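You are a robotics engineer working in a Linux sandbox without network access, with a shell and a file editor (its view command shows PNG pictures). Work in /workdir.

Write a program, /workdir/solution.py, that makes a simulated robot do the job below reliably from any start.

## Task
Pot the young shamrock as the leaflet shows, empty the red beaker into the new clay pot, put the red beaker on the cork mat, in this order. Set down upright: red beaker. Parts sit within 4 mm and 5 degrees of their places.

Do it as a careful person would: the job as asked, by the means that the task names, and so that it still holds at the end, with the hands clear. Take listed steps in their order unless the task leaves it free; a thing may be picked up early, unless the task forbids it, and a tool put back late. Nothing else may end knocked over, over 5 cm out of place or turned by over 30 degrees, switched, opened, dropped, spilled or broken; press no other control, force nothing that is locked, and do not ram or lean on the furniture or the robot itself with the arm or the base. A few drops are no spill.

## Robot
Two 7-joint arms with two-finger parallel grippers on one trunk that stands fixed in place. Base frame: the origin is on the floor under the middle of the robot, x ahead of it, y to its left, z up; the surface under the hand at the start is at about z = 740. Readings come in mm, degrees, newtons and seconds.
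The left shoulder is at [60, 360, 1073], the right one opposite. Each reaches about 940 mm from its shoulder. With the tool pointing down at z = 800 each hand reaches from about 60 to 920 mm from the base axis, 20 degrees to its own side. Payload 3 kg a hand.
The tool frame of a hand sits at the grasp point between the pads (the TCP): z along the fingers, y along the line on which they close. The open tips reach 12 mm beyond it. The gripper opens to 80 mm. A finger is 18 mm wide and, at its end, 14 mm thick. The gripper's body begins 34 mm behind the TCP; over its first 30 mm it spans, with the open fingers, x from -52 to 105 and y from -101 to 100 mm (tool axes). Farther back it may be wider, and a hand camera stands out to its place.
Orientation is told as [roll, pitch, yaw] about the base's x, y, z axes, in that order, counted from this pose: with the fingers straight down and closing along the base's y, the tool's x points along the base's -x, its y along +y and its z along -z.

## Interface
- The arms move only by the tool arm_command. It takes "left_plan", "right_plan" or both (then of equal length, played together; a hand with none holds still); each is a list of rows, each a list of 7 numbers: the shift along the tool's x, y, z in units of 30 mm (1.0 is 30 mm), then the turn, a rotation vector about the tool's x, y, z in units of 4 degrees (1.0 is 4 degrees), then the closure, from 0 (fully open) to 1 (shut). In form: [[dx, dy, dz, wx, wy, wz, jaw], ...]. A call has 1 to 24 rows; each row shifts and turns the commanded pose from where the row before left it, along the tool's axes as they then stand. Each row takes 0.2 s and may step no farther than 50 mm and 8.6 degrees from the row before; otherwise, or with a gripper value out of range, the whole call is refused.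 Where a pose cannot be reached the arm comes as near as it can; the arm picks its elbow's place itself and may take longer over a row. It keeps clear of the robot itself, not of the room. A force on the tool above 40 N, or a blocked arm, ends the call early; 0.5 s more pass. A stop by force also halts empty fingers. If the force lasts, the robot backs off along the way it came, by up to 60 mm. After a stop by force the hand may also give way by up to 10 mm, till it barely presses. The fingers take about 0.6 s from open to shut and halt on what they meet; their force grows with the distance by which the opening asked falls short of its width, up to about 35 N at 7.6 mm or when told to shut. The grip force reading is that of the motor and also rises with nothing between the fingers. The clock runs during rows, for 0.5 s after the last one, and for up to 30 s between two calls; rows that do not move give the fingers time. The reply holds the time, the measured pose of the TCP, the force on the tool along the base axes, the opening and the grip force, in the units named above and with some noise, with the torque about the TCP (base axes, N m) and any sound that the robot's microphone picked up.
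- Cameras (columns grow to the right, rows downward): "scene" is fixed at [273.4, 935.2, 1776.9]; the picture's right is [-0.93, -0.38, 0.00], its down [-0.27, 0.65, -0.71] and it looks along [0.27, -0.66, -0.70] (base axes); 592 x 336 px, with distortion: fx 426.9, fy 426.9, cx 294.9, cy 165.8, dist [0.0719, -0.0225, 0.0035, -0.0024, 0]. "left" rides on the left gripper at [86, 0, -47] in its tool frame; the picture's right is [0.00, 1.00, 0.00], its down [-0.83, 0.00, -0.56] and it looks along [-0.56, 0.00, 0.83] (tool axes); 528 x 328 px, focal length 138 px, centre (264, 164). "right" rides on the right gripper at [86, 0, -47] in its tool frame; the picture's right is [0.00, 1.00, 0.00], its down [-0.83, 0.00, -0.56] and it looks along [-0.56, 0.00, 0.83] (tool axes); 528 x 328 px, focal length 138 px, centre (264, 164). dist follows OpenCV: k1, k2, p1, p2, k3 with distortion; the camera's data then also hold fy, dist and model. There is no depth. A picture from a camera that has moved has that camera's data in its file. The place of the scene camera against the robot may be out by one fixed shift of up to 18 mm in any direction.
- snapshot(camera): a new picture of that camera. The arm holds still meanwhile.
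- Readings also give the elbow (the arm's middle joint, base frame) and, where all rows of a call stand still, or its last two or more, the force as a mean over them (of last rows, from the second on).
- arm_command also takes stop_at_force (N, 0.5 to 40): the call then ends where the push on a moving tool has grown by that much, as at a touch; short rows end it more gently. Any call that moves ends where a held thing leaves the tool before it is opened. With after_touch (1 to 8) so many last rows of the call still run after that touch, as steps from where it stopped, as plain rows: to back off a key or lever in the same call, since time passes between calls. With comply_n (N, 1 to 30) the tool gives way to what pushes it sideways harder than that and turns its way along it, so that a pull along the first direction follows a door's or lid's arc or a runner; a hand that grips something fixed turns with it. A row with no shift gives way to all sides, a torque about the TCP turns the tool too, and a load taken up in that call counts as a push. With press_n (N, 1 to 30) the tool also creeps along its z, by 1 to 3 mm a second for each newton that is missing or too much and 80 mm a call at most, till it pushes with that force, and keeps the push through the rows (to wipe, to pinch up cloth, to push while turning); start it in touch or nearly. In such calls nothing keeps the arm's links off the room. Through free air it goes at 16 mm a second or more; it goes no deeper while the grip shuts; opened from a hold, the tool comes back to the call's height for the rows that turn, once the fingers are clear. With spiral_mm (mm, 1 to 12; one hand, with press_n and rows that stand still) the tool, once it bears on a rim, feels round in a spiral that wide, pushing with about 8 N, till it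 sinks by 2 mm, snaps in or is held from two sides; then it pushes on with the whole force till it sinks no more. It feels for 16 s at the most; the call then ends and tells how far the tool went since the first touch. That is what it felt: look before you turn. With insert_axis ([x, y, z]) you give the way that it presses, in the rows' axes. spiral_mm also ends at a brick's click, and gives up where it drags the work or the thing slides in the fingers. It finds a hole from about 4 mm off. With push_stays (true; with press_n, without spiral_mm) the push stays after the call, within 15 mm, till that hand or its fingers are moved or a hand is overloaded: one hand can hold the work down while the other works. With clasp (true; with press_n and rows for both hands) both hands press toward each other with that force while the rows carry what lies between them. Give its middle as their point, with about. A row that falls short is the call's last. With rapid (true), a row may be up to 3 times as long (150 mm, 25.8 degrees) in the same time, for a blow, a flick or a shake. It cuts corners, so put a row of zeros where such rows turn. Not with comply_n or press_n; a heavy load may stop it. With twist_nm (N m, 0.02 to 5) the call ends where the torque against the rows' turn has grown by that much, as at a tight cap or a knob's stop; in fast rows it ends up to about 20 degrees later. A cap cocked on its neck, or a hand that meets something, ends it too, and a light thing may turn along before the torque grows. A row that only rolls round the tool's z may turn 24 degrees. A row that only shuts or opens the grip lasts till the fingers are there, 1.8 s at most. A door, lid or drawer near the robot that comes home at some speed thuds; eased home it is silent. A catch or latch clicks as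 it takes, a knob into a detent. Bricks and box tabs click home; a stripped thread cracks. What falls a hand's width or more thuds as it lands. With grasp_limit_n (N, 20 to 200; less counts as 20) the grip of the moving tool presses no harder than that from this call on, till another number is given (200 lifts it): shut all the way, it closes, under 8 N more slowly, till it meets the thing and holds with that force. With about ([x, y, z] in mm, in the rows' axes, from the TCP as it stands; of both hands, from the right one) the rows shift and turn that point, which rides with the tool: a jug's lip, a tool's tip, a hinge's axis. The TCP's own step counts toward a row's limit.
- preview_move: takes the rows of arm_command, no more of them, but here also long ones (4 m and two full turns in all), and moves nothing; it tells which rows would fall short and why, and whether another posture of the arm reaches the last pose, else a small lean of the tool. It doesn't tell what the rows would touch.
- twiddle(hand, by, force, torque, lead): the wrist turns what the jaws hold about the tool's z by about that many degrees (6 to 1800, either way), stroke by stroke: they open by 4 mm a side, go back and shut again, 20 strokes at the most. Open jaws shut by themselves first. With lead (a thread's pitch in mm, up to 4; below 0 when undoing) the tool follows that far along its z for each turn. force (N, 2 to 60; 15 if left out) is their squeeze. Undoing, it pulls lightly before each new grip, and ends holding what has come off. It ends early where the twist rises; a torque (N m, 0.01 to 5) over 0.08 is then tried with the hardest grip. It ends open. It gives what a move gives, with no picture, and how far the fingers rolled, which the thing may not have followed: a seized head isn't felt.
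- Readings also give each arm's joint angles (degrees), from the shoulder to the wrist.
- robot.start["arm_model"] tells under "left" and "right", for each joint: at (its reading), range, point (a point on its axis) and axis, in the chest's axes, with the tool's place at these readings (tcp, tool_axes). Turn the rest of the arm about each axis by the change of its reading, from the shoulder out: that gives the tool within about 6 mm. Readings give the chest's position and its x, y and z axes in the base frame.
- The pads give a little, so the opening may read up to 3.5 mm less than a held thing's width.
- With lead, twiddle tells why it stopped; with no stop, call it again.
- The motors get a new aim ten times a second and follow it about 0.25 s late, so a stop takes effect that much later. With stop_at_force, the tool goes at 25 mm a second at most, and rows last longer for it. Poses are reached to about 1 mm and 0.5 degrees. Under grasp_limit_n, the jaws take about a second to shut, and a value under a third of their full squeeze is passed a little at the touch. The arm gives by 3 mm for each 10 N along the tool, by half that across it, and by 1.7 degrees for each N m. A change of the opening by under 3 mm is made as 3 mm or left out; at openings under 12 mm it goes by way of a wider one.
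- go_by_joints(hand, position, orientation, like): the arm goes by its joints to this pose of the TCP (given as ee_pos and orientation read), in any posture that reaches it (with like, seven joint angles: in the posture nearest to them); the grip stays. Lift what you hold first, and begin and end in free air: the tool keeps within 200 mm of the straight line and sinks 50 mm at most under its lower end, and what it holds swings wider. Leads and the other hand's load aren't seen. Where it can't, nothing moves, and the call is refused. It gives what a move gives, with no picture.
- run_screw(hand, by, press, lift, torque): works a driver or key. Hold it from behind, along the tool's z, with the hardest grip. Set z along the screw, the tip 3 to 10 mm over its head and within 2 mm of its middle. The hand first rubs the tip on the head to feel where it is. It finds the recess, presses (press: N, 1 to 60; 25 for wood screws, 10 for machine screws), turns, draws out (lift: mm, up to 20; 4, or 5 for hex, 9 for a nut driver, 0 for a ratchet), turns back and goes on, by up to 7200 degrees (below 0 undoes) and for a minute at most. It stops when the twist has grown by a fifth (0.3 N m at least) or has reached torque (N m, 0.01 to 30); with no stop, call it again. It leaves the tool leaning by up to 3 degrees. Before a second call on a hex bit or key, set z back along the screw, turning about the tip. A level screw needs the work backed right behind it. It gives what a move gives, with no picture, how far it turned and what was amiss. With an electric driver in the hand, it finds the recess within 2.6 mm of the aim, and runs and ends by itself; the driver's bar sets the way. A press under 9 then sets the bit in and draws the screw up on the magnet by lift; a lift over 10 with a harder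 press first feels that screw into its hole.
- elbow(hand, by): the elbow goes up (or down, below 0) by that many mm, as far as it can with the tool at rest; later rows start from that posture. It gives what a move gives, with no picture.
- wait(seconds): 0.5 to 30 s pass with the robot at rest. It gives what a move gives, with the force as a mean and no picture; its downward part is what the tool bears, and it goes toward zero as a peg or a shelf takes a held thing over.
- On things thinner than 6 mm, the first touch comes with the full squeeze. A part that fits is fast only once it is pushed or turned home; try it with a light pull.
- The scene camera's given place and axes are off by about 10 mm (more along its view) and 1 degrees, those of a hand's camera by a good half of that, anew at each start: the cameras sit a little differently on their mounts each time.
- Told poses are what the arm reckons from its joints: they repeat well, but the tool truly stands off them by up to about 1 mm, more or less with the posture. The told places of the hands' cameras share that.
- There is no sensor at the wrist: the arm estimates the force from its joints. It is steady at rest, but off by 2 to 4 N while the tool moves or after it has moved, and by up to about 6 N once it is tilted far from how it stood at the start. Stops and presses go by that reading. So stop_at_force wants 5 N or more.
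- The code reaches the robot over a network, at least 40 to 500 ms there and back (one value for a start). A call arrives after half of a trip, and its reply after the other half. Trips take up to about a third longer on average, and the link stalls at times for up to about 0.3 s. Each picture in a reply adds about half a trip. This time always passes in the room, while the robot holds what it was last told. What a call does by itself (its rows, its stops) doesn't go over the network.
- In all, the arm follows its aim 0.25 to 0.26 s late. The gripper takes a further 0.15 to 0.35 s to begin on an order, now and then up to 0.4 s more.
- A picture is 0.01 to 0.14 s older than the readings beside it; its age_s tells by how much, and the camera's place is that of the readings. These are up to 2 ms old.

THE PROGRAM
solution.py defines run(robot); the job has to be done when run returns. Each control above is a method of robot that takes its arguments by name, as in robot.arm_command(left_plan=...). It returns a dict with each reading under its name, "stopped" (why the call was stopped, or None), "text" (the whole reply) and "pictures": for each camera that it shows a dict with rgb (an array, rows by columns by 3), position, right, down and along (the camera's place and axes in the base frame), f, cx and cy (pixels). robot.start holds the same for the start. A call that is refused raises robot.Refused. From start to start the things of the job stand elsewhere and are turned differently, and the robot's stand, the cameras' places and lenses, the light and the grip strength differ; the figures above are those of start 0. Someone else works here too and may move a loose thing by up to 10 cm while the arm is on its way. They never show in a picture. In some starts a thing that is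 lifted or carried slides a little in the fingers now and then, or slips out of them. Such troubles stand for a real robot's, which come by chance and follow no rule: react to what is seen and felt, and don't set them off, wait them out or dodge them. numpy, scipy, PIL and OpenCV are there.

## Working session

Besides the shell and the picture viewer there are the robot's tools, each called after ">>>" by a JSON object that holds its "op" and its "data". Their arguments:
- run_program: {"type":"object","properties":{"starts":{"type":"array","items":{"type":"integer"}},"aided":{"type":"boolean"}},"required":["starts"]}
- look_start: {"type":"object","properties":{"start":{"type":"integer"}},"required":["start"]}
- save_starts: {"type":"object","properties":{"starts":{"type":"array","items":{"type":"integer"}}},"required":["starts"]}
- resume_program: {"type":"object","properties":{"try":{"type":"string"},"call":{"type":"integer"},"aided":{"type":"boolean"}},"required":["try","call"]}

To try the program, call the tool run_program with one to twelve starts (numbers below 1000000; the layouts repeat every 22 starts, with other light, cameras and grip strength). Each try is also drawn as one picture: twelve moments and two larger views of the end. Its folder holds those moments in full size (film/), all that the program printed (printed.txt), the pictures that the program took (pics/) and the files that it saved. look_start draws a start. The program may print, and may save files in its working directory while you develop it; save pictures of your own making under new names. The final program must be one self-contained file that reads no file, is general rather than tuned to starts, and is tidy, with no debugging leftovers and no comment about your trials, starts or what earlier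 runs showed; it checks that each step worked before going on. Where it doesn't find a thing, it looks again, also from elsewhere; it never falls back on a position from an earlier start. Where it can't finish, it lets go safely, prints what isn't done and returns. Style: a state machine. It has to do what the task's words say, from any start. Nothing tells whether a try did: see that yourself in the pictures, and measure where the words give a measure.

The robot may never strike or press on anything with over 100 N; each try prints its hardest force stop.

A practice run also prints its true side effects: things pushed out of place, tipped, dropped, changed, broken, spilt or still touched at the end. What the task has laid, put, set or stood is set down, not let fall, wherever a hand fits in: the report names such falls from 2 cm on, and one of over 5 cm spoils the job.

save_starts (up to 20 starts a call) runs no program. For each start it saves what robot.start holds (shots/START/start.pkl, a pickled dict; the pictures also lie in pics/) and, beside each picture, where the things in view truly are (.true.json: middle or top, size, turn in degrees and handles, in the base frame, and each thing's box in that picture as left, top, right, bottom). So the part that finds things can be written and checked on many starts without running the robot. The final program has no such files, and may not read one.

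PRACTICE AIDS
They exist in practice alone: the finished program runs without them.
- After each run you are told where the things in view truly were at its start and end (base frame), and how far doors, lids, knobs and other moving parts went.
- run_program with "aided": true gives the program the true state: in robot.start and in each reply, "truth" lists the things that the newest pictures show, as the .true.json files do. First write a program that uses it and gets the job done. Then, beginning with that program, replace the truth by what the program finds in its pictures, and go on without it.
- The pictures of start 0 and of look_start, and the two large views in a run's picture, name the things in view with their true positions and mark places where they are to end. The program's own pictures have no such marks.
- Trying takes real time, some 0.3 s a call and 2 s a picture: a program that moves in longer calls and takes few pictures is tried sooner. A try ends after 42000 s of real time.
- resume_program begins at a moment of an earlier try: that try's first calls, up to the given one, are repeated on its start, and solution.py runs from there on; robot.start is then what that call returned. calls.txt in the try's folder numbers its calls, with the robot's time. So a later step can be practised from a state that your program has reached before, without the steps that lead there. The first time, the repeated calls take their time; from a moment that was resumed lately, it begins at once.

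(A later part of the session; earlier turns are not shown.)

```bash
cd /workdir; ls; ls src; wc -l src/*; cat src/00_head.py src/10_shapes.py
```

```text
carve.py
carve2.py
kin.py
lib0.py
measure.py
pics
runs
search.py
shots
showlog.py
showlog2.py
solution.py
src
start0
tmp
tools.py
00_head.py
10_shapes.py
20_arm.py
30_eyes.py
  109 src/00_head.py
  117 src/10_shapes.py
  153 src/20_arm.py
  250 src/30_eyes.py
  629 total
"""Pot the young shamrock as the leaflet shows, pour the soil in, and put the beaker on the cork mat.

The job is a state machine (class Job). It rests on a model of the things on the table (World), on the hand
cameras that keep this model up to date (Eyes), on a planner that picks grips and paths in it (Planner), and on
the two arms (Arm). Lengths are in mm and angles in degrees, joint angles in radians. A pose is a 4 x 4 matrix in
the base frame; the pose of a thing is that of the middle of its foot.
"""
from collections import namedtuple
from itertools import product

import cv2
import numpy as np
from scipy.ndimage import map_coordinates
from scipy.optimize import least_squares
from scipy.spatial.transform import Rotation

# ---------------------------------------------------------------------------------------------------- geometry

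TABLE = 740.0
UP = np.array([0.0, 0.0, 1.0])
POINTING_DOWN = np.diag([-1.0, 1.0, -1.0])


def heading(azimuth):
    """The level unit vector at this azimuth."""
    return np.array([np.cos(np.radians(azimuth)), np.sin(np.radians(azimuth)), 0.0])


def bearing(vector):
    """The azimuth of a vector."""
    return np.degrees(np.arctan2(vector[1], vector[0]))


def wrapped(angle):
    return (angle + 180.0) % 360.0 - 180.0


def frame(position=(0.0, 0.0, 0.0), axes=np.eye(3)):
    pose = np.eye(4)
    pose[:3, :3], pose[:3, 3] = axes, position
    return pose


def turning(vector):
    """The rotation matrix of a rotation vector."""
    return Rotation.from_rotvec(np.radians(vector)).as_matrix()


def upright(x=0.0, y=0.0, z=0.0, yaw=0.0):
    return frame((x, y, z), turning(UP * yaw))


def shifted(pose, offset):
    return frame(offset) @ pose


def backed(pose, distance):
    """A tool pose, drawn back along the fingers."""
    return pose @ frame((0.0, 0.0, -distance))


def inverse(pose):
    return np.linalg.inv(pose)


def place_of(pose):
    return pose[..., :3, 3]


def yaw_of(pose):
    return bearing(pose[:3, 0])


def tilt_of(pose):
    return np.degrees(np.arccos(np.clip(pose[2, 2], -1.0, 1.0)))


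def apply(pose, points):
    """Points given in a frame, or in each of a stack of frames, as seen from outside."""
    return points @ np.swapaxes(pose[..., :3, :3], -1, -2) + pose[..., None, :3, 3]


def turn_between(first, second):
    """The rotation vector that leads from one pose to another, in the axes of the first."""
    return np.degrees(Rotation.from_matrix(first[:3, :3].T @ second[:3, :3]).as_rotvec())


def apart(first, second):
    """The distance and the angle between two poses."""
    return np.linalg.norm(place_of(first) - place_of(second)), np.linalg.norm(turn_between(first, second))


def blend(first, second, share):
    return frame(place_of(first) + share * (place_of(second) - place_of(first)),
                 first[:3, :3] @ turning(share * turn_between(first, second)))


def leaning(azimuth, lean, camera_up=False):
    """Tool axes with the fingers leaning from straight down toward an azimuth; the jaws close level."""
    ahead, angle = heading(azimuth), np.radians(lean)
    along = np.sin(angle) * ahead - np.cos(angle) * UP
    camera = (np.cos(angle) * ahead + np.sin(angle) * UP) * (1 if camera_up else -1)
    return np.column_stack([camera, np.cross(along, camera), along])


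def unit(vectors):
    return vectors / np.maximum(np.linalg.norm(vectors, axis=-1, keepdims=True), 1e-9)


# ------------------------------------------------------------------------------------------------------ things

def ring(radius, z, count=64):
    angles = np.linspace(0, 2 * np.pi, count, endpoint=False)
    return np.column_stack([radius * np.cos(angles), radius * np.sin(angles), np.full(count, float(z))])


def corners(box):
    """The corners of a box that is given by its spans along x, y and z."""
    return np.array(list(product(*box)), float)


def lattice(box, spacing):
    """Points all over the faces of a box."""
    points = np.array(list(product(*(np.linspace(a, b, int(np.ceil(abs(b - a) / spacing)) + 1) for a, b in box))))
    return points[np.isclose(points[:, :, None], np.array(box)).any(axis=(1, 2))]


class Turned:
    """A round solid, given by its half section (radius, z); each hull lists the circles of a convex part of it."""
    SCALE, SIZE, FLOOR = 2, 400, 200

    def __init__(self, section, *hulls):
        section = np.array(section, float)
        solid = np.zeros((self.SIZE * self.SCALE,) * 2, np.uint8)
        cv2.fillPoly(solid, [np.rint((section + (0, self.FLOOR)) * self.SCALE).astype(np.int32)], 1)
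        outside, inside = (cv2.distanceTransform(m, cv2.DIST_L2, cv2.DIST_MASK_PRECISE) for m in (1 - solid, solid))
        self.field = (outside - inside) / self.SCALE
        self.hulls = [np.vstack([ring(*circle) for circle in hull]) for hull in hulls or [section]]
        self.skin = np.vstack([ring(r, z, int(r / 2) + 1) for r, z in section])
        self.radius, self.height = section.max(axis=0)

    def distance(self, points):
        cells = np.stack([points[..., 2] + self.FLOOR, np.hypot(points[..., 0], points[..., 1])]) * self.SCALE
        rows, columns = np.clip(np.rint(cells).astype(int), 0, len(self.field) - 1)
        return self.field[rows, columns]


class Boxes:
    """A solid made of boxes, which may all lean by one angle about x."""

    def __init__(self, *boxes, lean=0.0):
        self.boxes, self.axes = np.array(boxes, float), turning((lean, 0.0, 0.0))
        self.hulls = [corners(box) @ self.axes.T for box in boxes]
        self.skin = np.vstack([lattice(box, 14) for box in boxes]) @ self.axes.T
        self.radius, self.height = np.hypot(*self.skin.T[:2]).max(), self.skin[:, 2].max()

    def distance(self, points):
        beyond = np.abs((points @ self.axes)[..., None, :] - self.boxes.mean(axis=2)) - np.ptp(self.boxes, axis=2) / 2
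        return (np.linalg.norm(np.maximum(beyond, 0), axis=-1) + np.minimum(beyond.max(axis=-1), 0)).min(axis=-1)


SHAPES = {
    "stand": Boxes(((-88, 88), (-104, 104), (0, 21))),
    "saucer": Turned([(0, 0), (63.6, 0), (71.6, 26.4), (65.8, 26.4), (54.7, 4.5), (0, 4.5)]),
    "pot": Turned([(0, 0), (46.3, 0), (56, 34), (65.5, 68.7), (68.7, 68.7), (70.5, 86), (64.5, 86), (42.2, 7), (0, 7)],
                  [(46.3, 0), (65.5, 68.7)], [(68.7, 68.7), (70.5, 86)]),
    "drainage disc": Turned([(0, 0), (28, 0), (28, 12), (0, 12)]),
    "coir disc": Turned([(0, 0), (28, 0), (28, 13), (0, 13)]),
    "shamrock": Turned([(0, 0), (22, 0), (27.5, 46), (48, 62), (48, 80), (42, 90), (29, 110), (16, 121), (0, 128)],
                       [(22, 0), (27.5, 46)]),
    "label": Boxes(((-28, 28), (-2, 2), (14, 44)), ((-7, 7), (-2, 2), (0, 14))),
    "block": Boxes(((-34, 34), (-25, 25), (0, 21))),
    "beaker": Turned([(0, 0), (25, 0), (26, 35), (27, 70), (28, 105), (29, 140), (27, 140), (23, 4), (0, 4)]),
    "mat": Boxes(((-55, 55), (-55, 55), (0, 5.6))),
    "leaflet": Boxes(((-210, 210), (0, 4), (0, 297)), lean=-27.0),
}

SLOT = np.array([0.0, -87.5, 21.0])
RECESS = np.array([0.0, 16.0, 0.0])
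SEATS = {name: frame(RECESS + UP * height) for name, height in
         {"saucer": 6.0, "pot": 11.5, "drainage disc": 19.0, "coir disc": 31.0, "shamrock": 44.0}.items()}
SEATS["label"] = frame(SLOT - UP * 14)

# The gripper in its tool frame: housing, connector, camera and the camera's stalk.
PALM = [((-20, 20), (-100, 100), (-60, -34)), ((-28, 28), (-102, 102), (-108, -60)), ((-52, -28), (-16, 16), (-80, -44)),
        ((72, 114), (-16, 16), (-82, -50)), ((28, 72), (-5, 5), (-98, -72))]
PALM_POINTS = np.vstack([lattice(box, 9 if box[2][1] > -55 else 16) for box in PALM])


def fingers(opening):
    """The boxes of both fingers in the tool frame."""
    sections = ((9, 14, (0, 12)), (10, 17, (-8, 0)), (10.5, 22, (-17, -8)), (10.5, 25, (-34, -17)))
    return [((-width, width), sorted((side * opening / 2, side * (opening / 2 + thickness))), span)
            for side in (1, -1) for width, thickness, span in sections]


def finger_points(opening):
    return np.vstack([lattice(box, 7) for box in fingers(opening)])


class World(dict):
    """The poses of the things, by name."""

    def without(self, *names):
        return World({name: pose for name, pose in self.items() if name not in names})

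    def moved(self, name, pose):
        return World({**self, name: pose})

    def distance(self, points, limit=60.0, table=True):
        """How far the points are from the nearest thing or the table, up to a limit."""
        flat = points.reshape(-1, 3)
        nearest = np.minimum(flat[:, 2] - TABLE, limit) if table else np.full(len(flat), limit)
        for name, pose in self.items():
            shape = SHAPES[name]
            offset, span = flat - place_of(pose), shape.radius + limit + shape.height * np.hypot(*pose[:2, 2])
            near = (offset[:, 0] ** 2 + offset[:, 1] ** 2 < span ** 2) & (offset[:, 2] < shape.height + span)
            nearest[near] = np.minimum(nearest[near], shape.distance(offset[near] @ pose[:3, :3]))
        return nearest.reshape(points.shape[:-1])

    def clearance(self, poses, points, limit=25.0, table=True):
        """For each pose, the gap that is left round the points that ride with it."""
        return np.concatenate([self.distance(apply(poses[k:k + 200], points), limit, table).min(axis=1)
                               for k in range(0, len(poses), 200)])
```

```bash
cd /workdir; cat src/20_arm.py src/30_eyes.py
```

```text
# -------------------------------------------------------------------------------------------------------- arms

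class Chain:
    """The kinematics of one arm, for many postures at once."""

    def __init__(self, model, chest, chest_axes):
        axes, origin = np.array(chest_axes, float).T, np.array(chest, float)
        self.at = np.radians(model["at"])
        self.low, self.high = np.radians(model["range"]).T
        self.points = np.array(model["point"]) @ axes.T + origin
        self.axes = unit(np.array(model["axis"]) @ axes.T)
        self.tool = frame(axes @ model["tcp"] + origin, axes @ np.array(model["tool_axes"]).T)
        self.cross = np.array([np.cross(np.eye(3), axis) for axis in self.axes])
        self.shoulder = self.points[0]

    def forward(self, joints):
        """The tool's poses, and a point on each joint's axis with its direction."""
        count = len(joints)
        turned, moved = np.tile(np.eye(3), (count, 1, 1)), np.zeros((count, 3))
        points, axes = np.empty((count, 7, 3)), np.empty((count, 7, 3))
        for j, cross in enumerate(self.cross):
            points[:, j], axes[:, j] = turned @ self.points[j] + moved, turned @ self.axes[j]
            angle = (joints[:, j] - self.at[j])[:, None, None]
            turned = turned @ (np.eye(3) + np.sin(angle) * cross + (1 - np.cos(angle)) * (cross @ cross))
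            moved = points[:, j] - turned @ self.points[j]
        poses = np.tile(np.eye(4), (count, 1, 1))
        poses[:, :3, :3], poses[:, :3, 3] = turned, moved
        return poses @ self.tool, points, axes

    def converge(self, joints, goals, rounds):
        """Postures near the given ones that reach the goals with the elbow up, and whether they do."""
        joints = joints.copy()
        for left in range(rounds, -1, -1):
            poses, points, axes = self.forward(joints)
            twist = Rotation.from_matrix(goals[..., :3, :3] @ np.swapaxes(poses[:, :3, :3], 1, 2)).as_rotvec()
            error = np.hstack([(place_of(goals) - place_of(poses)) / 300, twist])
            size = np.linalg.norm(error, axis=1)
            if not left:
                return joints, size < 0.004
            error *= np.minimum(1.0, 0.4 / np.maximum(size, 1e-9))[:, None]
            effect = np.concatenate([np.cross(axes, place_of(poses)[:, None] - points) / 300, axes], axis=2)
            drift = np.zeros_like(joints)
            drift[:, 2] = -0.2 * joints[:, 2] * (left > 2)
            error -= np.einsum("nj,njk->nk", drift, effect)
            normal = np.swapaxes(effect, 1, 2) @ effect + 1e-3 * np.eye(6)
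            joints += drift + (effect @ np.linalg.solve(normal, error[..., None]))[..., 0]
            joints[:, :6] = np.clip(joints[:, :6], self.low[:6], self.high[:6])

    def strain(self, joints):
        """How awkward postures are; infinite next to a joint's stop, a stretched elbow or a straight wrist."""
        room = np.degrees(np.minimum(joints - self.low, self.high - joints))
        room[:, 3] = np.minimum(room[:, 3], np.degrees(joints[:, 3]) - 32)
        room[:, 5] = np.minimum(room[:, 5], np.degrees(joints[:, 5]) - 8)
        return np.where(room.min(axis=1) > 7, ((14 / np.maximum(room, 1.0)) ** 2).sum(axis=1), np.inf)

    def solve(self, goals):
        """The easiest posture for each goal, and its strain."""
        wrists = np.radians([0.0, 100.0, -100.0])
        goals = np.repeat(goals, len(wrists), axis=0)
        reach = place_of(backed(goals, 200)) - self.shoulder
        seeds = np.tile(np.radians([0.0, 20.0, 0.0, 95.0, 0.0, 85.0, 0.0]), (len(goals), 1))
        seeds[:, 0] = np.arctan2(reach[:, 1], reach[:, 0]) * self.axes[0, 2]
        seeds[:, 4] = np.resize(wrists, len(goals))
        poses, _, axes = self.forward(seeds)
        roll = np.swapaxes(poses[:, :3, :3], 1, 2) @ goals[:, :3, :3]
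        sense = np.sum(axes[:, 6] * poses[:, :3, 2], axis=1)
        seeds[:, 6] = sense * np.arctan2(roll[:, 1, 0] - roll[:, 0, 1], roll[:, 0, 0] + roll[:, 1, 1])
        joints, reached = self.converge(seeds, goals, 24)
        joints[:, 6] = (joints[:, 6] - self.low[6]) % (2 * np.pi) + self.low[6]
        strain = np.where(reached, self.strain(joints), np.inf).reshape(-1, len(wrists))
        best = strain.argmin(axis=1)
        each = np.arange(len(best))
        return joints.reshape(-1, len(wrists), 7)[each, best], strain[each, best]

    def trace(self, joints, poses):
        """The postures on a way through these poses, and the worst strain on it."""
        postures, joints = [], joints[None]
        for pose in poses:
            joints, reached = self.converge(joints, pose, 7)
            if not reached[0]:
                return None, np.inf
            postures.append(joints[0])
        postures = np.array(postures)
        return postures, self.strain(postures).max()


class Arm:
    """One arm with its gripper. Both arms share one dict that holds the newest readings."""

    def __init__(self, robot, side, readings):
        self.robot, self.side, self.readings = robot, side, readings
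        self.chain = Chain(readings["arm_model"][side], readings["chest position"], readings["chest axes"])
        self.outward = np.sign(self.chain.shoulder[1])
        self.closure = 0.0

    def read(self, name):
        return self.readings[self.side + "_" + name]

    @property
    def pose(self):
        axes = Rotation.from_euler("xyz", self.read("orientation"), degrees=True).as_matrix() @ POINTING_DOWN
        return frame(self.read("ee_pos"), axes)

    @property
    def joints(self):
        return np.radians(self.read("joint angles"))

    @property
    def opening(self):
        return self.read("opening")

    def command(self, rows, **options):
        self.readings.update(self.robot.arm_command(**{self.side + "_plan": rows}, **options))

    def follow(self, poses, step=30.0, turn=6.0, **options):
        """Move through the poses, at most so far in a row, easing in and out. True if the tool got there."""
        track = [self.pose] + list(poses)
        efforts = [max(*np.divide(apart(a, b), (step, turn)), 1e-3) for a, b in zip(track, track[1:])]
        marks = np.concatenate([[0.0], np.cumsum(efforts)])
        calls = int(np.ceil(marks[-1] / 22))
        count = int(np.ceil(marks[-1] / calls + 1.6))
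        pace = np.minimum(1.0, np.minimum(np.arange(1, count + 1), np.arange(count, 0, -1)) / 2.5)
        for call in range(calls):
            rows, last = [], self.pose
            for mark in (call + np.cumsum(pace) / pace.sum()) * marks[-1] / calls:
                leg = min(np.searchsorted(marks, mark), len(efforts)) - 1
                pose = blend(track[leg], track[leg + 1], (mark - marks[leg]) / efforts[leg])
                shift = last[:3, :3].T @ (place_of(pose) - place_of(last))
                rows.append([*(shift / 30).tolist(), *(turn_between(last, pose) / 4).tolist(), self.closure])
                last = pose
            self.command(rows, **options)
            distance, angle = apart(self.pose, last)
            if self.readings["stopped"] or distance > 5 or angle > 3:
                return False
        return True

    def swing(self, pose, joints):
        """Go by the joints to a pose, in the posture nearest to the given one. True if the tool got there."""
        angles = Rotation.from_matrix(pose[:3, :3] @ POINTING_DOWN).as_euler("xyz", degrees=True)
        try:
            self.readings.update(self.robot.go_by_joints(hand=self.side, position=place_of(pose).tolist(),
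                                                         orientation=angles.tolist(),
                                                         like=np.degrees(joints).tolist()))
        except self.robot.Refused:
            return False
        distance, angle = apart(self.pose, pose)
        return distance < 8 and angle < 4

    def set_jaws(self, opening, **options):
        self.closure = float(np.clip(1 - opening / 80, 0.0, 1.0))
        self.command([[0.0] * 6 + [self.closure]], **options)


# ------------------------------------------------------------------------------------------------------ vision

# Spans of hue, saturation and brightness, all from logarithms of the colour against that of the table top.
ANY = (-999.0, 999.0)
COLOURS = {
    "stand": ((20, 42), (0.17, 0.45), (-2.2, -0.35)),
    "saucer": ((174, 200), (0.17, 9.0), ANY),
    "pot": ((21, 37), (0.38, 9.0), ANY),
    "drainage disc": ((28, 80), (0.027, 0.13), (-1.3, 9.0)),
    "coir disc": ((39, 52), (0.42, 0.85), ANY),
    "shamrock": (ANY, (-1.0, 0.25), (-9.0, -0.7)),
    "leaves": ((108, 150), (0.2, 9.0), ANY),
    "label": ((71, 92), (0.45, 9.0), ANY),
    "block": ((38, 57), (0.18, 0.46), (-2.0, -0.38)),
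    "beaker": ((0, 19), (0.36, 9.0), ANY),
    "mat": ((50, 63), (0.29, 0.5), (-0.8, 0.3)),
    "leaflet": (ANY, (-1.0, 0.3), (-0.3, 9.0)),
}

# How each thing is searched for: the colour and height of slices through it, and the turns to try.
SEARCHES = {
    "saucer": ([("saucer", 25)], [0]),
    "pot": ([("pot", 10), ("pot", 45), ("pot", 84)], [0]),
    "beaker": ([("beaker", 10), ("beaker", 70), ("beaker", 135)], [0]),
    "stand": ([("stand", 20)], range(0, 180, 5)),
    "mat": ([("mat", 5)], range(0, 90, 5)),
    "shamrock": ([("shamrock", 8), ("leaves", 80), ("leaves", 100)], [0]),
    "label": ([("label", 22), ("label", 40)], range(-180, 0, 8)),
    "leaflet": ([("leaflet", 130), ("leaflet", 180), ("leaflet", 230)], range(-114, -65, 3)),
    "coir disc": ([("coir disc", 12)], [0]),
    "drainage disc": ([("drainage disc", 11)], [0]),
}
TABLE_REGION = ((500.0, 1130.0), (-660.0, 660.0))

# How far a fit may shift and turn a pose along and about its own axes.
RESTING = (20.0, 20.0, 0.0, 0.0, 0.0, 10.0)
MOUNTED = (4.0, 4.0, 8.0, 0.6, 0.6, 0.6)

Fit = namedtuple("Fit", "pose support count")


class Camera:
    """What has been learnt about a hand camera: its true seat on the mount, and the colour it gives the table."""

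    def __init__(self):
        self.mount, self.white = np.eye(4), None


class View:
    """One picture of a hand camera."""

    def __init__(self, picture, camera, tool, opening):
        self.rgb, self.camera, self.tool, self.opening = picture["rgb"].astype(np.float32), camera, tool, opening
        self.told = frame(picture["position"], np.column_stack([picture[k] for k in ("right", "down", "along")]))
        self.focal, self.centre = picture["f"], np.array([picture["cx"], picture["cy"]]) - 0.5
        self.maps = {}

    @property
    def eye(self):
        return place_of(self.told @ self.camera.mount)

    def project(self, points, mount=None):
        """The pixels of points; those behind the camera land far outside of the picture."""
        pose = self.told @ (self.camera.mount if mount is None else mount)
        local = (points - place_of(pose)) @ pose[:3, :3]
        return np.clip(local[..., :2] / np.maximum(local[..., 2:], 1e-3) * self.focal + self.centre, -2e4, 2e4)

    def likeness(self, colour):
        """How much each pixel looks like a colour, from 0 to 1."""
        if colour not in self.maps:
            rgb = cv2.GaussianBlur(self.rgb, (0, 0), 1.2 if colour == "drainage disc" else 0.6) / self.camera.white
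            red, green, blue = np.moveaxis(np.log(rgb + 0.02), -1, 0)
            hue = (np.degrees(np.arctan2(green - blue, red - green)) + 90) % 360 - 90
            features = hue, np.hypot(green - blue, red - green), np.log(rgb.mean(axis=-1) + 0.02)
            result = np.ones_like(hue)
            for feature, (low, high), soft in zip(features, COLOURS[colour], (5.0, 0.008 + 0.12 * features[1], 0.2)):
                result *= np.clip(0.5 + np.minimum(feature - low, high - feature) / soft, 0.0, 1.0)
            self.maps[colour] = result.astype(np.float32)
        return self.maps[colour]

    def unhidden(self, margin):
        """1 where the own gripper, grown by a margin, leaves the picture free."""
        mask = np.ones(self.rgb.shape[:2], np.float32)
        for box in fingers(self.opening) + [((-20, 20), (-100, 100), (-40, -34))]:
            pixels = self.project(apply(self.tool, corners(np.array(box) + (-margin, margin))))
            cv2.fillConvexPoly(mask, cv2.convexHull(np.rint(pixels).astype(np.int32)), 0.0)
        return mask

    @staticmethod
    def sample(image, pixels):
        return map_coordinates(image, [pixels[..., 1], pixels[..., 0]], order=1)

    def outline(self, name, pose, world):
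        """Points of a thing on its outline, as far as nothing hides them, with their pixels and outward normals."""
        parts, polygons = [], []
        for hull in SHAPES[name].hulls:
            pixels = self.project(apply(pose, hull)).astype(np.float32)
            loop = cv2.convexHull(pixels, returnPoints=False)[:, 0]
            loop = np.append(loop, loop[0])
            shares = np.linspace(0, 1, 16, endpoint=False)[:, None, None]
            points = (hull[loop[:-1]] * (1 - shares) + hull[loop[1:]] * shares).swapaxes(0, 1).reshape(-1, 3)
            steps = np.repeat(np.diff(pixels[loop], axis=0), len(shares), axis=0)
            walked = np.concatenate([[0.0], np.cumsum(np.linalg.norm(np.diff(self.project(apply(pose, points)),
                                                                               axis=0), axis=1).clip(0, 40))])
            marks = np.arange(0.5, walked[-1], max(1.5, walked[-1] / 200))
            points = np.column_stack([np.interp(marks, walked, axis) for axis in points.T])
            parts.append((points, unit(steps[np.searchsorted(walked, marks) - 1][:, ::-1] * (1, -1))))
            polygons.append(pixels[loop])
        points, normals = (np.vstack(column) for column in zip(*parts))
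        placed = apply(pose, points)
        pixels = self.project(placed)
        free = self.sample(cv2.erode(self.unhidden(1.5), np.ones((3, 3)), borderValue=0), pixels + 3 * normals) > 0.99
        free &= self.sample(self.unhidden(1.5), pixels - 3 * normals) > 0.99
        for polygon in polygons if len(polygons) > 1 else []:
            free &= np.array([cv2.pointPolygonTest(polygon, tuple(p), False) < 0 for p in pixels + normals], bool)
        lengths = np.minimum(np.arange(3.0, 240.0, 3.0), np.linalg.norm(self.eye - placed[free], axis=1)[:, None])
        rays = placed[free][:, None] + unit(self.eye - placed[free])[:, None] * lengths[..., None]
        free[free] = world.without(name).distance(rays, 2.0, table=False).min(axis=1, initial=2.0) > 0.5
        return points[free], pixels[free], normals[free]

    def edges(self, colour, pixels, normals, reach):
        """How far along each normal the colour ends, and where such an edge was found."""
        steps = np.arange(-reach - 3, reach + 3.01, 0.25)
        line = pixels[:, None] + steps[:, None] * normals[:, None]
        rgb = np.stack([self.sample(self.rgb[..., c], line) for c in range(3)], axis=-1)
        like = np.cumsum(self.sample(self.likeness(colour), line), axis=1)
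        contrast = np.linalg.norm(rgb[:, 15:-9] - rgb[:, 9:-15], axis=-1)
        ending = (like[:, 9:-15] - like[:, :-24] - like[:, 24:] + like[:, 15:-9]) / 9
        peak = np.zeros(contrast.shape, bool)
        peak[:, 1:-1] = (contrast[:, 1:-1] >= contrast[:, :-2]) & (contrast[:, 1:-1] >= contrast[:, 2:])
        score = peak * (contrast > 4) * (ending > 0.2) * ending * np.sqrt(contrast)
        score *= 1 - 0.4 * (steps[12:-12] / reach) ** 2
        best = score.argmax(axis=1).clip(1, score.shape[1] - 2)
        before, top, after = (np.take_along_axis(contrast, best[:, None] + k, axis=1)[:, 0] for k in (-1, 0, 1))
        fraction = np.clip(0.5 * (before - after) / np.minimum(before - 2 * top + after, -1e-6), -1, 1)
        return steps[best + 12] + 0.25 * fraction, score.max(axis=1, initial=0.0) > 0


def grid_of(region, cell):
    return np.stack(np.meshgrid(*(np.arange(low, high, cell) for low, high in region), indexing="ij"), axis=-1)


def raised(grid, z):
    return np.concatenate([grid, np.full(grid.shape[:-1] + (1,), float(z))], axis=-1)


def learn_white(views):
    """The table top is the commonest pale colour at the table's height."""
    points = raised(grid_of(((540, 900), (-500, 500)), 8), TABLE).reshape(-1, 3)
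    samples = []
    for view in views:
        pixels = view.project(points)
        pixels = pixels[view.sample(view.unhidden(12), pixels) > 0.99]
        samples.append(np.column_stack([view.sample(view.rgb[..., c], pixels) for c in range(3)]))
    samples = np.vstack(samples)
    white = np.median(samples, axis=0)
    for _ in range(3):
        white = np.median(samples[np.ptp(np.log((samples + 2) / white), axis=1) < 0.08], axis=0)
    return white


def search(name, views, world, region=TABLE_REGION, base=TABLE, margin=2.0):
    """The free place where slices through a thing best match its colours in the views, and how well they do."""
    slices, yaws = SEARCHES[name]
    shape, cell = SHAPES[name], 8.0 if name == "leaflet" else 3.0
    grid = grid_of(region, cell)
    half = int(shape.radius / cell) + 8
    local = grid_of([(-half * cell, (half + 0.5) * cell)] * 2, cell)
    scores = np.zeros((len(yaws),) + grid.shape[:2], np.float32)
    for colour, height in slices:
        points = raised(grid, base + height)
        total, weight = np.zeros(grid.shape[:2], np.float32), np.zeros(grid.shape[:2], np.float32)
        for view in views:
            pixels = view.project(points).astype(np.float32)
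            trust = cv2.remap(view.unhidden(margin), pixels, None, cv2.INTER_LINEAR)
            trust *= (300 / np.linalg.norm(points - view.eye, axis=-1)) ** 2
            total += trust * cv2.remap(view.likeness(colour), pixels, None, cv2.INTER_LINEAR)
            weight += trust
        plan = total / (weight + 0.05)
        for score, yaw in zip(scores, yaws):
            section = raised(local, height) @ turning(UP * yaw)
            solid = shape.distance(section) < cell * 0.6
            inside = cv2.fillConvexPoly(np.zeros(solid.shape, np.uint8), cv2.convexHull(
                cv2.findNonZero(solid.astype(np.uint8))), 1)
            gap = cv2.distanceTransform(1 - inside, cv2.DIST_L2, 3)
            around = (gap > 1.5) & (gap < 5)
            if name == "leaflet":
                # Only the ends of a board tell it from what lies before and behind it.
                around &= np.abs(section[..., 0]) > 215
                inside[np.abs(section[..., 0]) < 165] = 0
            kernel = inside / inside.sum() - 0.7 * around / around.sum()
            score += cv2.filter2D(plan, -1, kernel.astype(np.float32), borderType=cv2.BORDER_CONSTANT) / len(slices)
    scores[:, world.without(name, "mat", "block").distance(raised(grid, base + 10), 30.0, table=False) < 8] = 0
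    turn, row, column = np.unravel_index(scores.argmax(), scores.shape)
    return upright(*grid[row, column], base, yaws[turn]), float(scores.max())


def fit(views, world, freedom, reaches=(10, 6, 3, 2, 1.5), cameras=()):
    """Fit the outlines of some things, and the mounts of some cameras, to the edges in the views."""
    starts = {**{name: world[name] for name in freedom}, **{camera: camera.mount for camera in cameras}}
    spreads = {**freedom, **{camera: MOUNTED for camera in cameras}}
    unknowns = [(key, axis) for key in starts for axis in range(6) if spreads[key][axis]]
    values = np.zeros(len(unknowns))

    def pose_at(key, values):
        change = np.zeros(6)
        for (owner, axis), value in zip(unknowns, values):
            if owner == key:
                change[axis] = value * spreads[key][axis]
        pivot = UP * SHAPES[key].height if key in freedom else 0 * UP
        return starts[key] @ frame(change[:3] + pivot, turning(change[3:])) @ frame(-pivot)

    def misses(group, values):
        view, name, points, targets, normals = group
        mount = pose_at(view.camera, values) if view.camera in cameras else None
        return np.sum((view.project(apply(pose_at(name, values), points), mount) - targets) * normals, axis=1)

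    for reach in reaches:
        groups, counts = [], dict.fromkeys(freedom, 0)
        for view, name in product(views, freedom):
            points, pixels, normals = view.outline(name, pose_at(name, values), world)
            offsets, found = view.edges(name, pixels, normals, reach)
            counts[name] += len(points)
            groups.append((view, name, points[found], (pixels + offsets[:, None] * normals)[found], normals[found]))
        errors = np.concatenate([misses(group, values) for group in groups])
        slopes = np.column_stack([np.concatenate([
            (misses(group, values + 0.01 * nudge) - misses(group, values)) / 0.01
            if key in (group[1], group[0].camera) else np.zeros(len(group[2])) for group in groups])
            for (key, _), nudge in zip(unknowns, np.eye(len(unknowns)))])
        step = np.zeros(len(unknowns))
        for scale in reach * np.array([1.0, 0.5, 0.3, 0.2, 0.2]):
            weighted = slopes.T / (1 + ((errors + slopes @ step) / scale) ** 2)
            step = -np.linalg.solve(weighted @ slopes + 2 * np.eye(len(step)), weighted @ errors + 2 * values)
        values += step
        for camera in cameras:
            camera.mount = pose_at(camera, values)
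    close = dict.fromkeys(freedom, 0)
    for group in groups:
        close[group[1]] += int(np.sum(np.abs(misses(group, values)) < 0.9))
    return {name: Fit(pose_at(name, values), close[name] / max(counts[name], 1), close[name]) for name in freedom}


def darkness(views, world, point):
    """How dark a point looks in the views that show it, against the table; None if none does."""
    levels = [view.sample(view.rgb[..., 1], view.project(point[None]))[0] / view.camera.white[1] for view in views
              if view.sample(view.unhidden(2), view.project(point[None]))[0] > 0.99
              and world.distance(np.linspace(point, view.eye, 80)[2:], table=False).min() > 0]
    return 1 - np.median(levels) if levels else None
```

```bash
cd /workdir; cat tools.py; cat /tmp/v3.py; cat /tmp/survey_tail.py
```

```text
import pickle, json, numpy as np, cv2
from PIL import Image
def start(n): return pickle.load(open(f'/workdir/shots/{n}/start.pkl','rb'))
def truth(n):
    out={}
    for c in ('scene','right','left'):
        for t in json.load(open(f'/workdir/shots/{n}/pics/000_{c}.true.json'))['things']:
            if t['name']=='cork mat' and 'top' in t: out['cork top']=t
            else: out.setdefault(t['name'],t)
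    return out
def up(im,k): return cv2.resize(im,None,fx=k,fy=k,interpolation=cv2.INTER_CUBIC)
def save(p,im): Image.fromarray(im).save(p)
def sheet(ims,cols):
    h=max(i.shape[0] for i in ims); w=max(i.shape[1] for i in ims)
    rows=(len(ims)+cols-1)//cols
    o=np.zeros((rows*h,cols*w,3),np.uint8)
    for k,i in enumerate(ims):
        o[k//cols*h:k//cols*h+i.shape[0],k%cols*w:k%cols*w+i.shape[1]]=i
    return o
def ray(p,u,v):
    x=(u-p['cx'])/p['f']; y=(v-p['cy'])/p.get('fy',p['f'])
    if 'dist' in p and p['dist'] is not None:
        q=cv2.undistortPoints(np.array([[[x,y]]],float),np.eye(3),np.array(p['dist'],float))[0,0]; x,y=q
    return np.array(p['right'])*x+np.array(p['down'])*y+np.array(p['along'])
def hit(p,u,v,z):
    d=ray(p,u,v); o=np.array(p['position']); return o+d*(z-o[2])/d[2]
def tri(obs):
    A=np.zeros((3,3)); b=np.zeros(3)
    for p,u,v in obs:
        d=ray(p,u,v); d/=np.linalg.norm(d); M=np.eye(3)-np.outer(d,d); A+=M; b+=M@np.array(p['position'])
    return np.linalg.solve(A,b)
def pic(path):
    p=json.load(open(path[:-4]+'.json')); p['rgb']=np.array(Image.open(path).convert('RGB')); return p
def pk(run,n): return pickle.load(open(f'/workdir/runs/{run}/{n}.pkl','rb'))['pic']
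import glob
NAMES={'wooden pot stand':'stand','yellow name label':'label','glazed saucer':'saucer','new clay pot':'pot','drainage disc':'drain','coir disc':'coir','young shamrock':'plant','red beaker':'beaker','cork mat':'mat','little label block':'block','leaflet':'leaflet'}
def surveys(): return sorted(glob.glob('/workdir/runs/03[45]_start*/survey.pkl'))
def true_of(V):
    T={}
    for v in V:
        for t in v['truth'] or []:
            if t['name'] in NAMES and 'centre' in t: T[NAMES[t['name']]]=t
    return T
for m in ('00_head','10_shapes','30_eyes'): exec(open(f'/workdir/src/{m}.py').read())
import sys,time; sys.path.insert(0,'/workdir')
from tools import *
KEY={'drain':'drainage disc','coir':'coir disc','plant':'shamrock'}
def true_poses(T):
    W=World()
    for k,t in T.items():
        P=upright(t['centre'][0],t['centre'][1],t['foot_top_z'][0],t['yaw'])
        if k=='leaflet': P=P@frame((0,-96.5,0))
        W[KEY.get(k,k)]=P
    return W
def err(k,P,T):
    d=place_of(P)-place_of(T[k]); per={'stand':180,'mat':90,'label':360,'leaflet':360,'block':180}.get(k)
    return '%.1f,%.1f'%tuple(d[:2])+(',%.1f'%((yaw_of(P)-yaw_of(T[k])+per/2)%per-per/2) if per else '')
def load(f):
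    V=pickle.load(open(f,'rb')); cams={'left':Camera(),'right':Camera()}
    views=[View(v['pic'],cams[v['side']],v['pose'],v['opening']) for v in V]
    for c in cams.values(): c.white=learn_white([v for v in views if v.camera is c])
    return views,cams,true_poses(true_of(V))
if __name__=='__main__':
  for f in surveys():
    views,cams,T=load(f); W=World(); t0=time.time(); s=f[18:-11]+' '; big=['saucer','pot','beaker','stand','mat']; sc={}
    for k in big: W[k],sc[k]=search(k,views,W,margin=12)
    F=fit(views,W,{k:RESTING for k in big},(8,6,4,3,2,1.5),tuple(cams.values()))
    for k in big: W[k]=F[k].pose
    t1=time.time()
    for k in SEARCHES:
        if k in big: continue
        W[k],sc[k]=search(k,views,W)
        if k=='label': W[k]=shifted(W[k],UP*7)
        F.update(fit(views,W,{k:RESTING},(5,3,2,1.5))); W[k]=F[k].pose
    print(s,'%.0f+%.0fs'%(t1-t0,time.time()-t1),' | '.join('%s %.2f/%.2f %s'%(k[:4],sc[k],F[k].support,err(k,W[k],T)) for k in W),flush=True)
def overlay(v,W,names,k=2):
    im=up(np.clip((v.rgb/255)**.75*255,0,255).astype(np.uint8),k).copy()
    for n in names:
        X,u,N=v.outline(n,W[n],W); s,ok=v.edges(n,u,N,1.5)
        for p,o,t in zip(u,ok,s): cv2.circle(im,tuple(np.rint((p+.5)*k-.5).astype(int).tolist()),1 if k>2 else 0,(0,255,0) if o and abs(t)<.9 else (255,0,255),-1)
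    return np.ascontiguousarray(im[::-1,::-1])
import pickle
def run(robot):
    rd=dict(robot.start); arms=[Arm(robot,s,rd) for s in ('left','right')]; out=[]
    for a in arms:
        s=a.outward
        for cam,az,lean in [((570,330,1080),0,-8),((700,400,1050),-80,-15),((600,60,1080),-15,-15),((720,-10,1040),75,-10),((550,200,1010),-25,12)]:
            R=leaning(az*s,lean); P=frame(np.array(cam)*[1,s,1]-R@[86,0,-47],R)
            q,st=a.chain.solve(P[None]); ok=a.follow([P],45,8); r=robot.snapshot(camera=a.side)
            (ok and st[0]<5) or print(cam,ok,st)
            out.append(dict(side=a.side,pic=r['pictures'][a.side],pose=a.pose,opening=a.opening,truth=r.get('truth')))
        P=frame((430,s*480,1120),leaning(0,0)); q,st=a.chain.solve(P[None]); t=rd['time_s']; a.swing(P,q[0])
    pickle.dump(out,open('survey.pkl','wb'))
```

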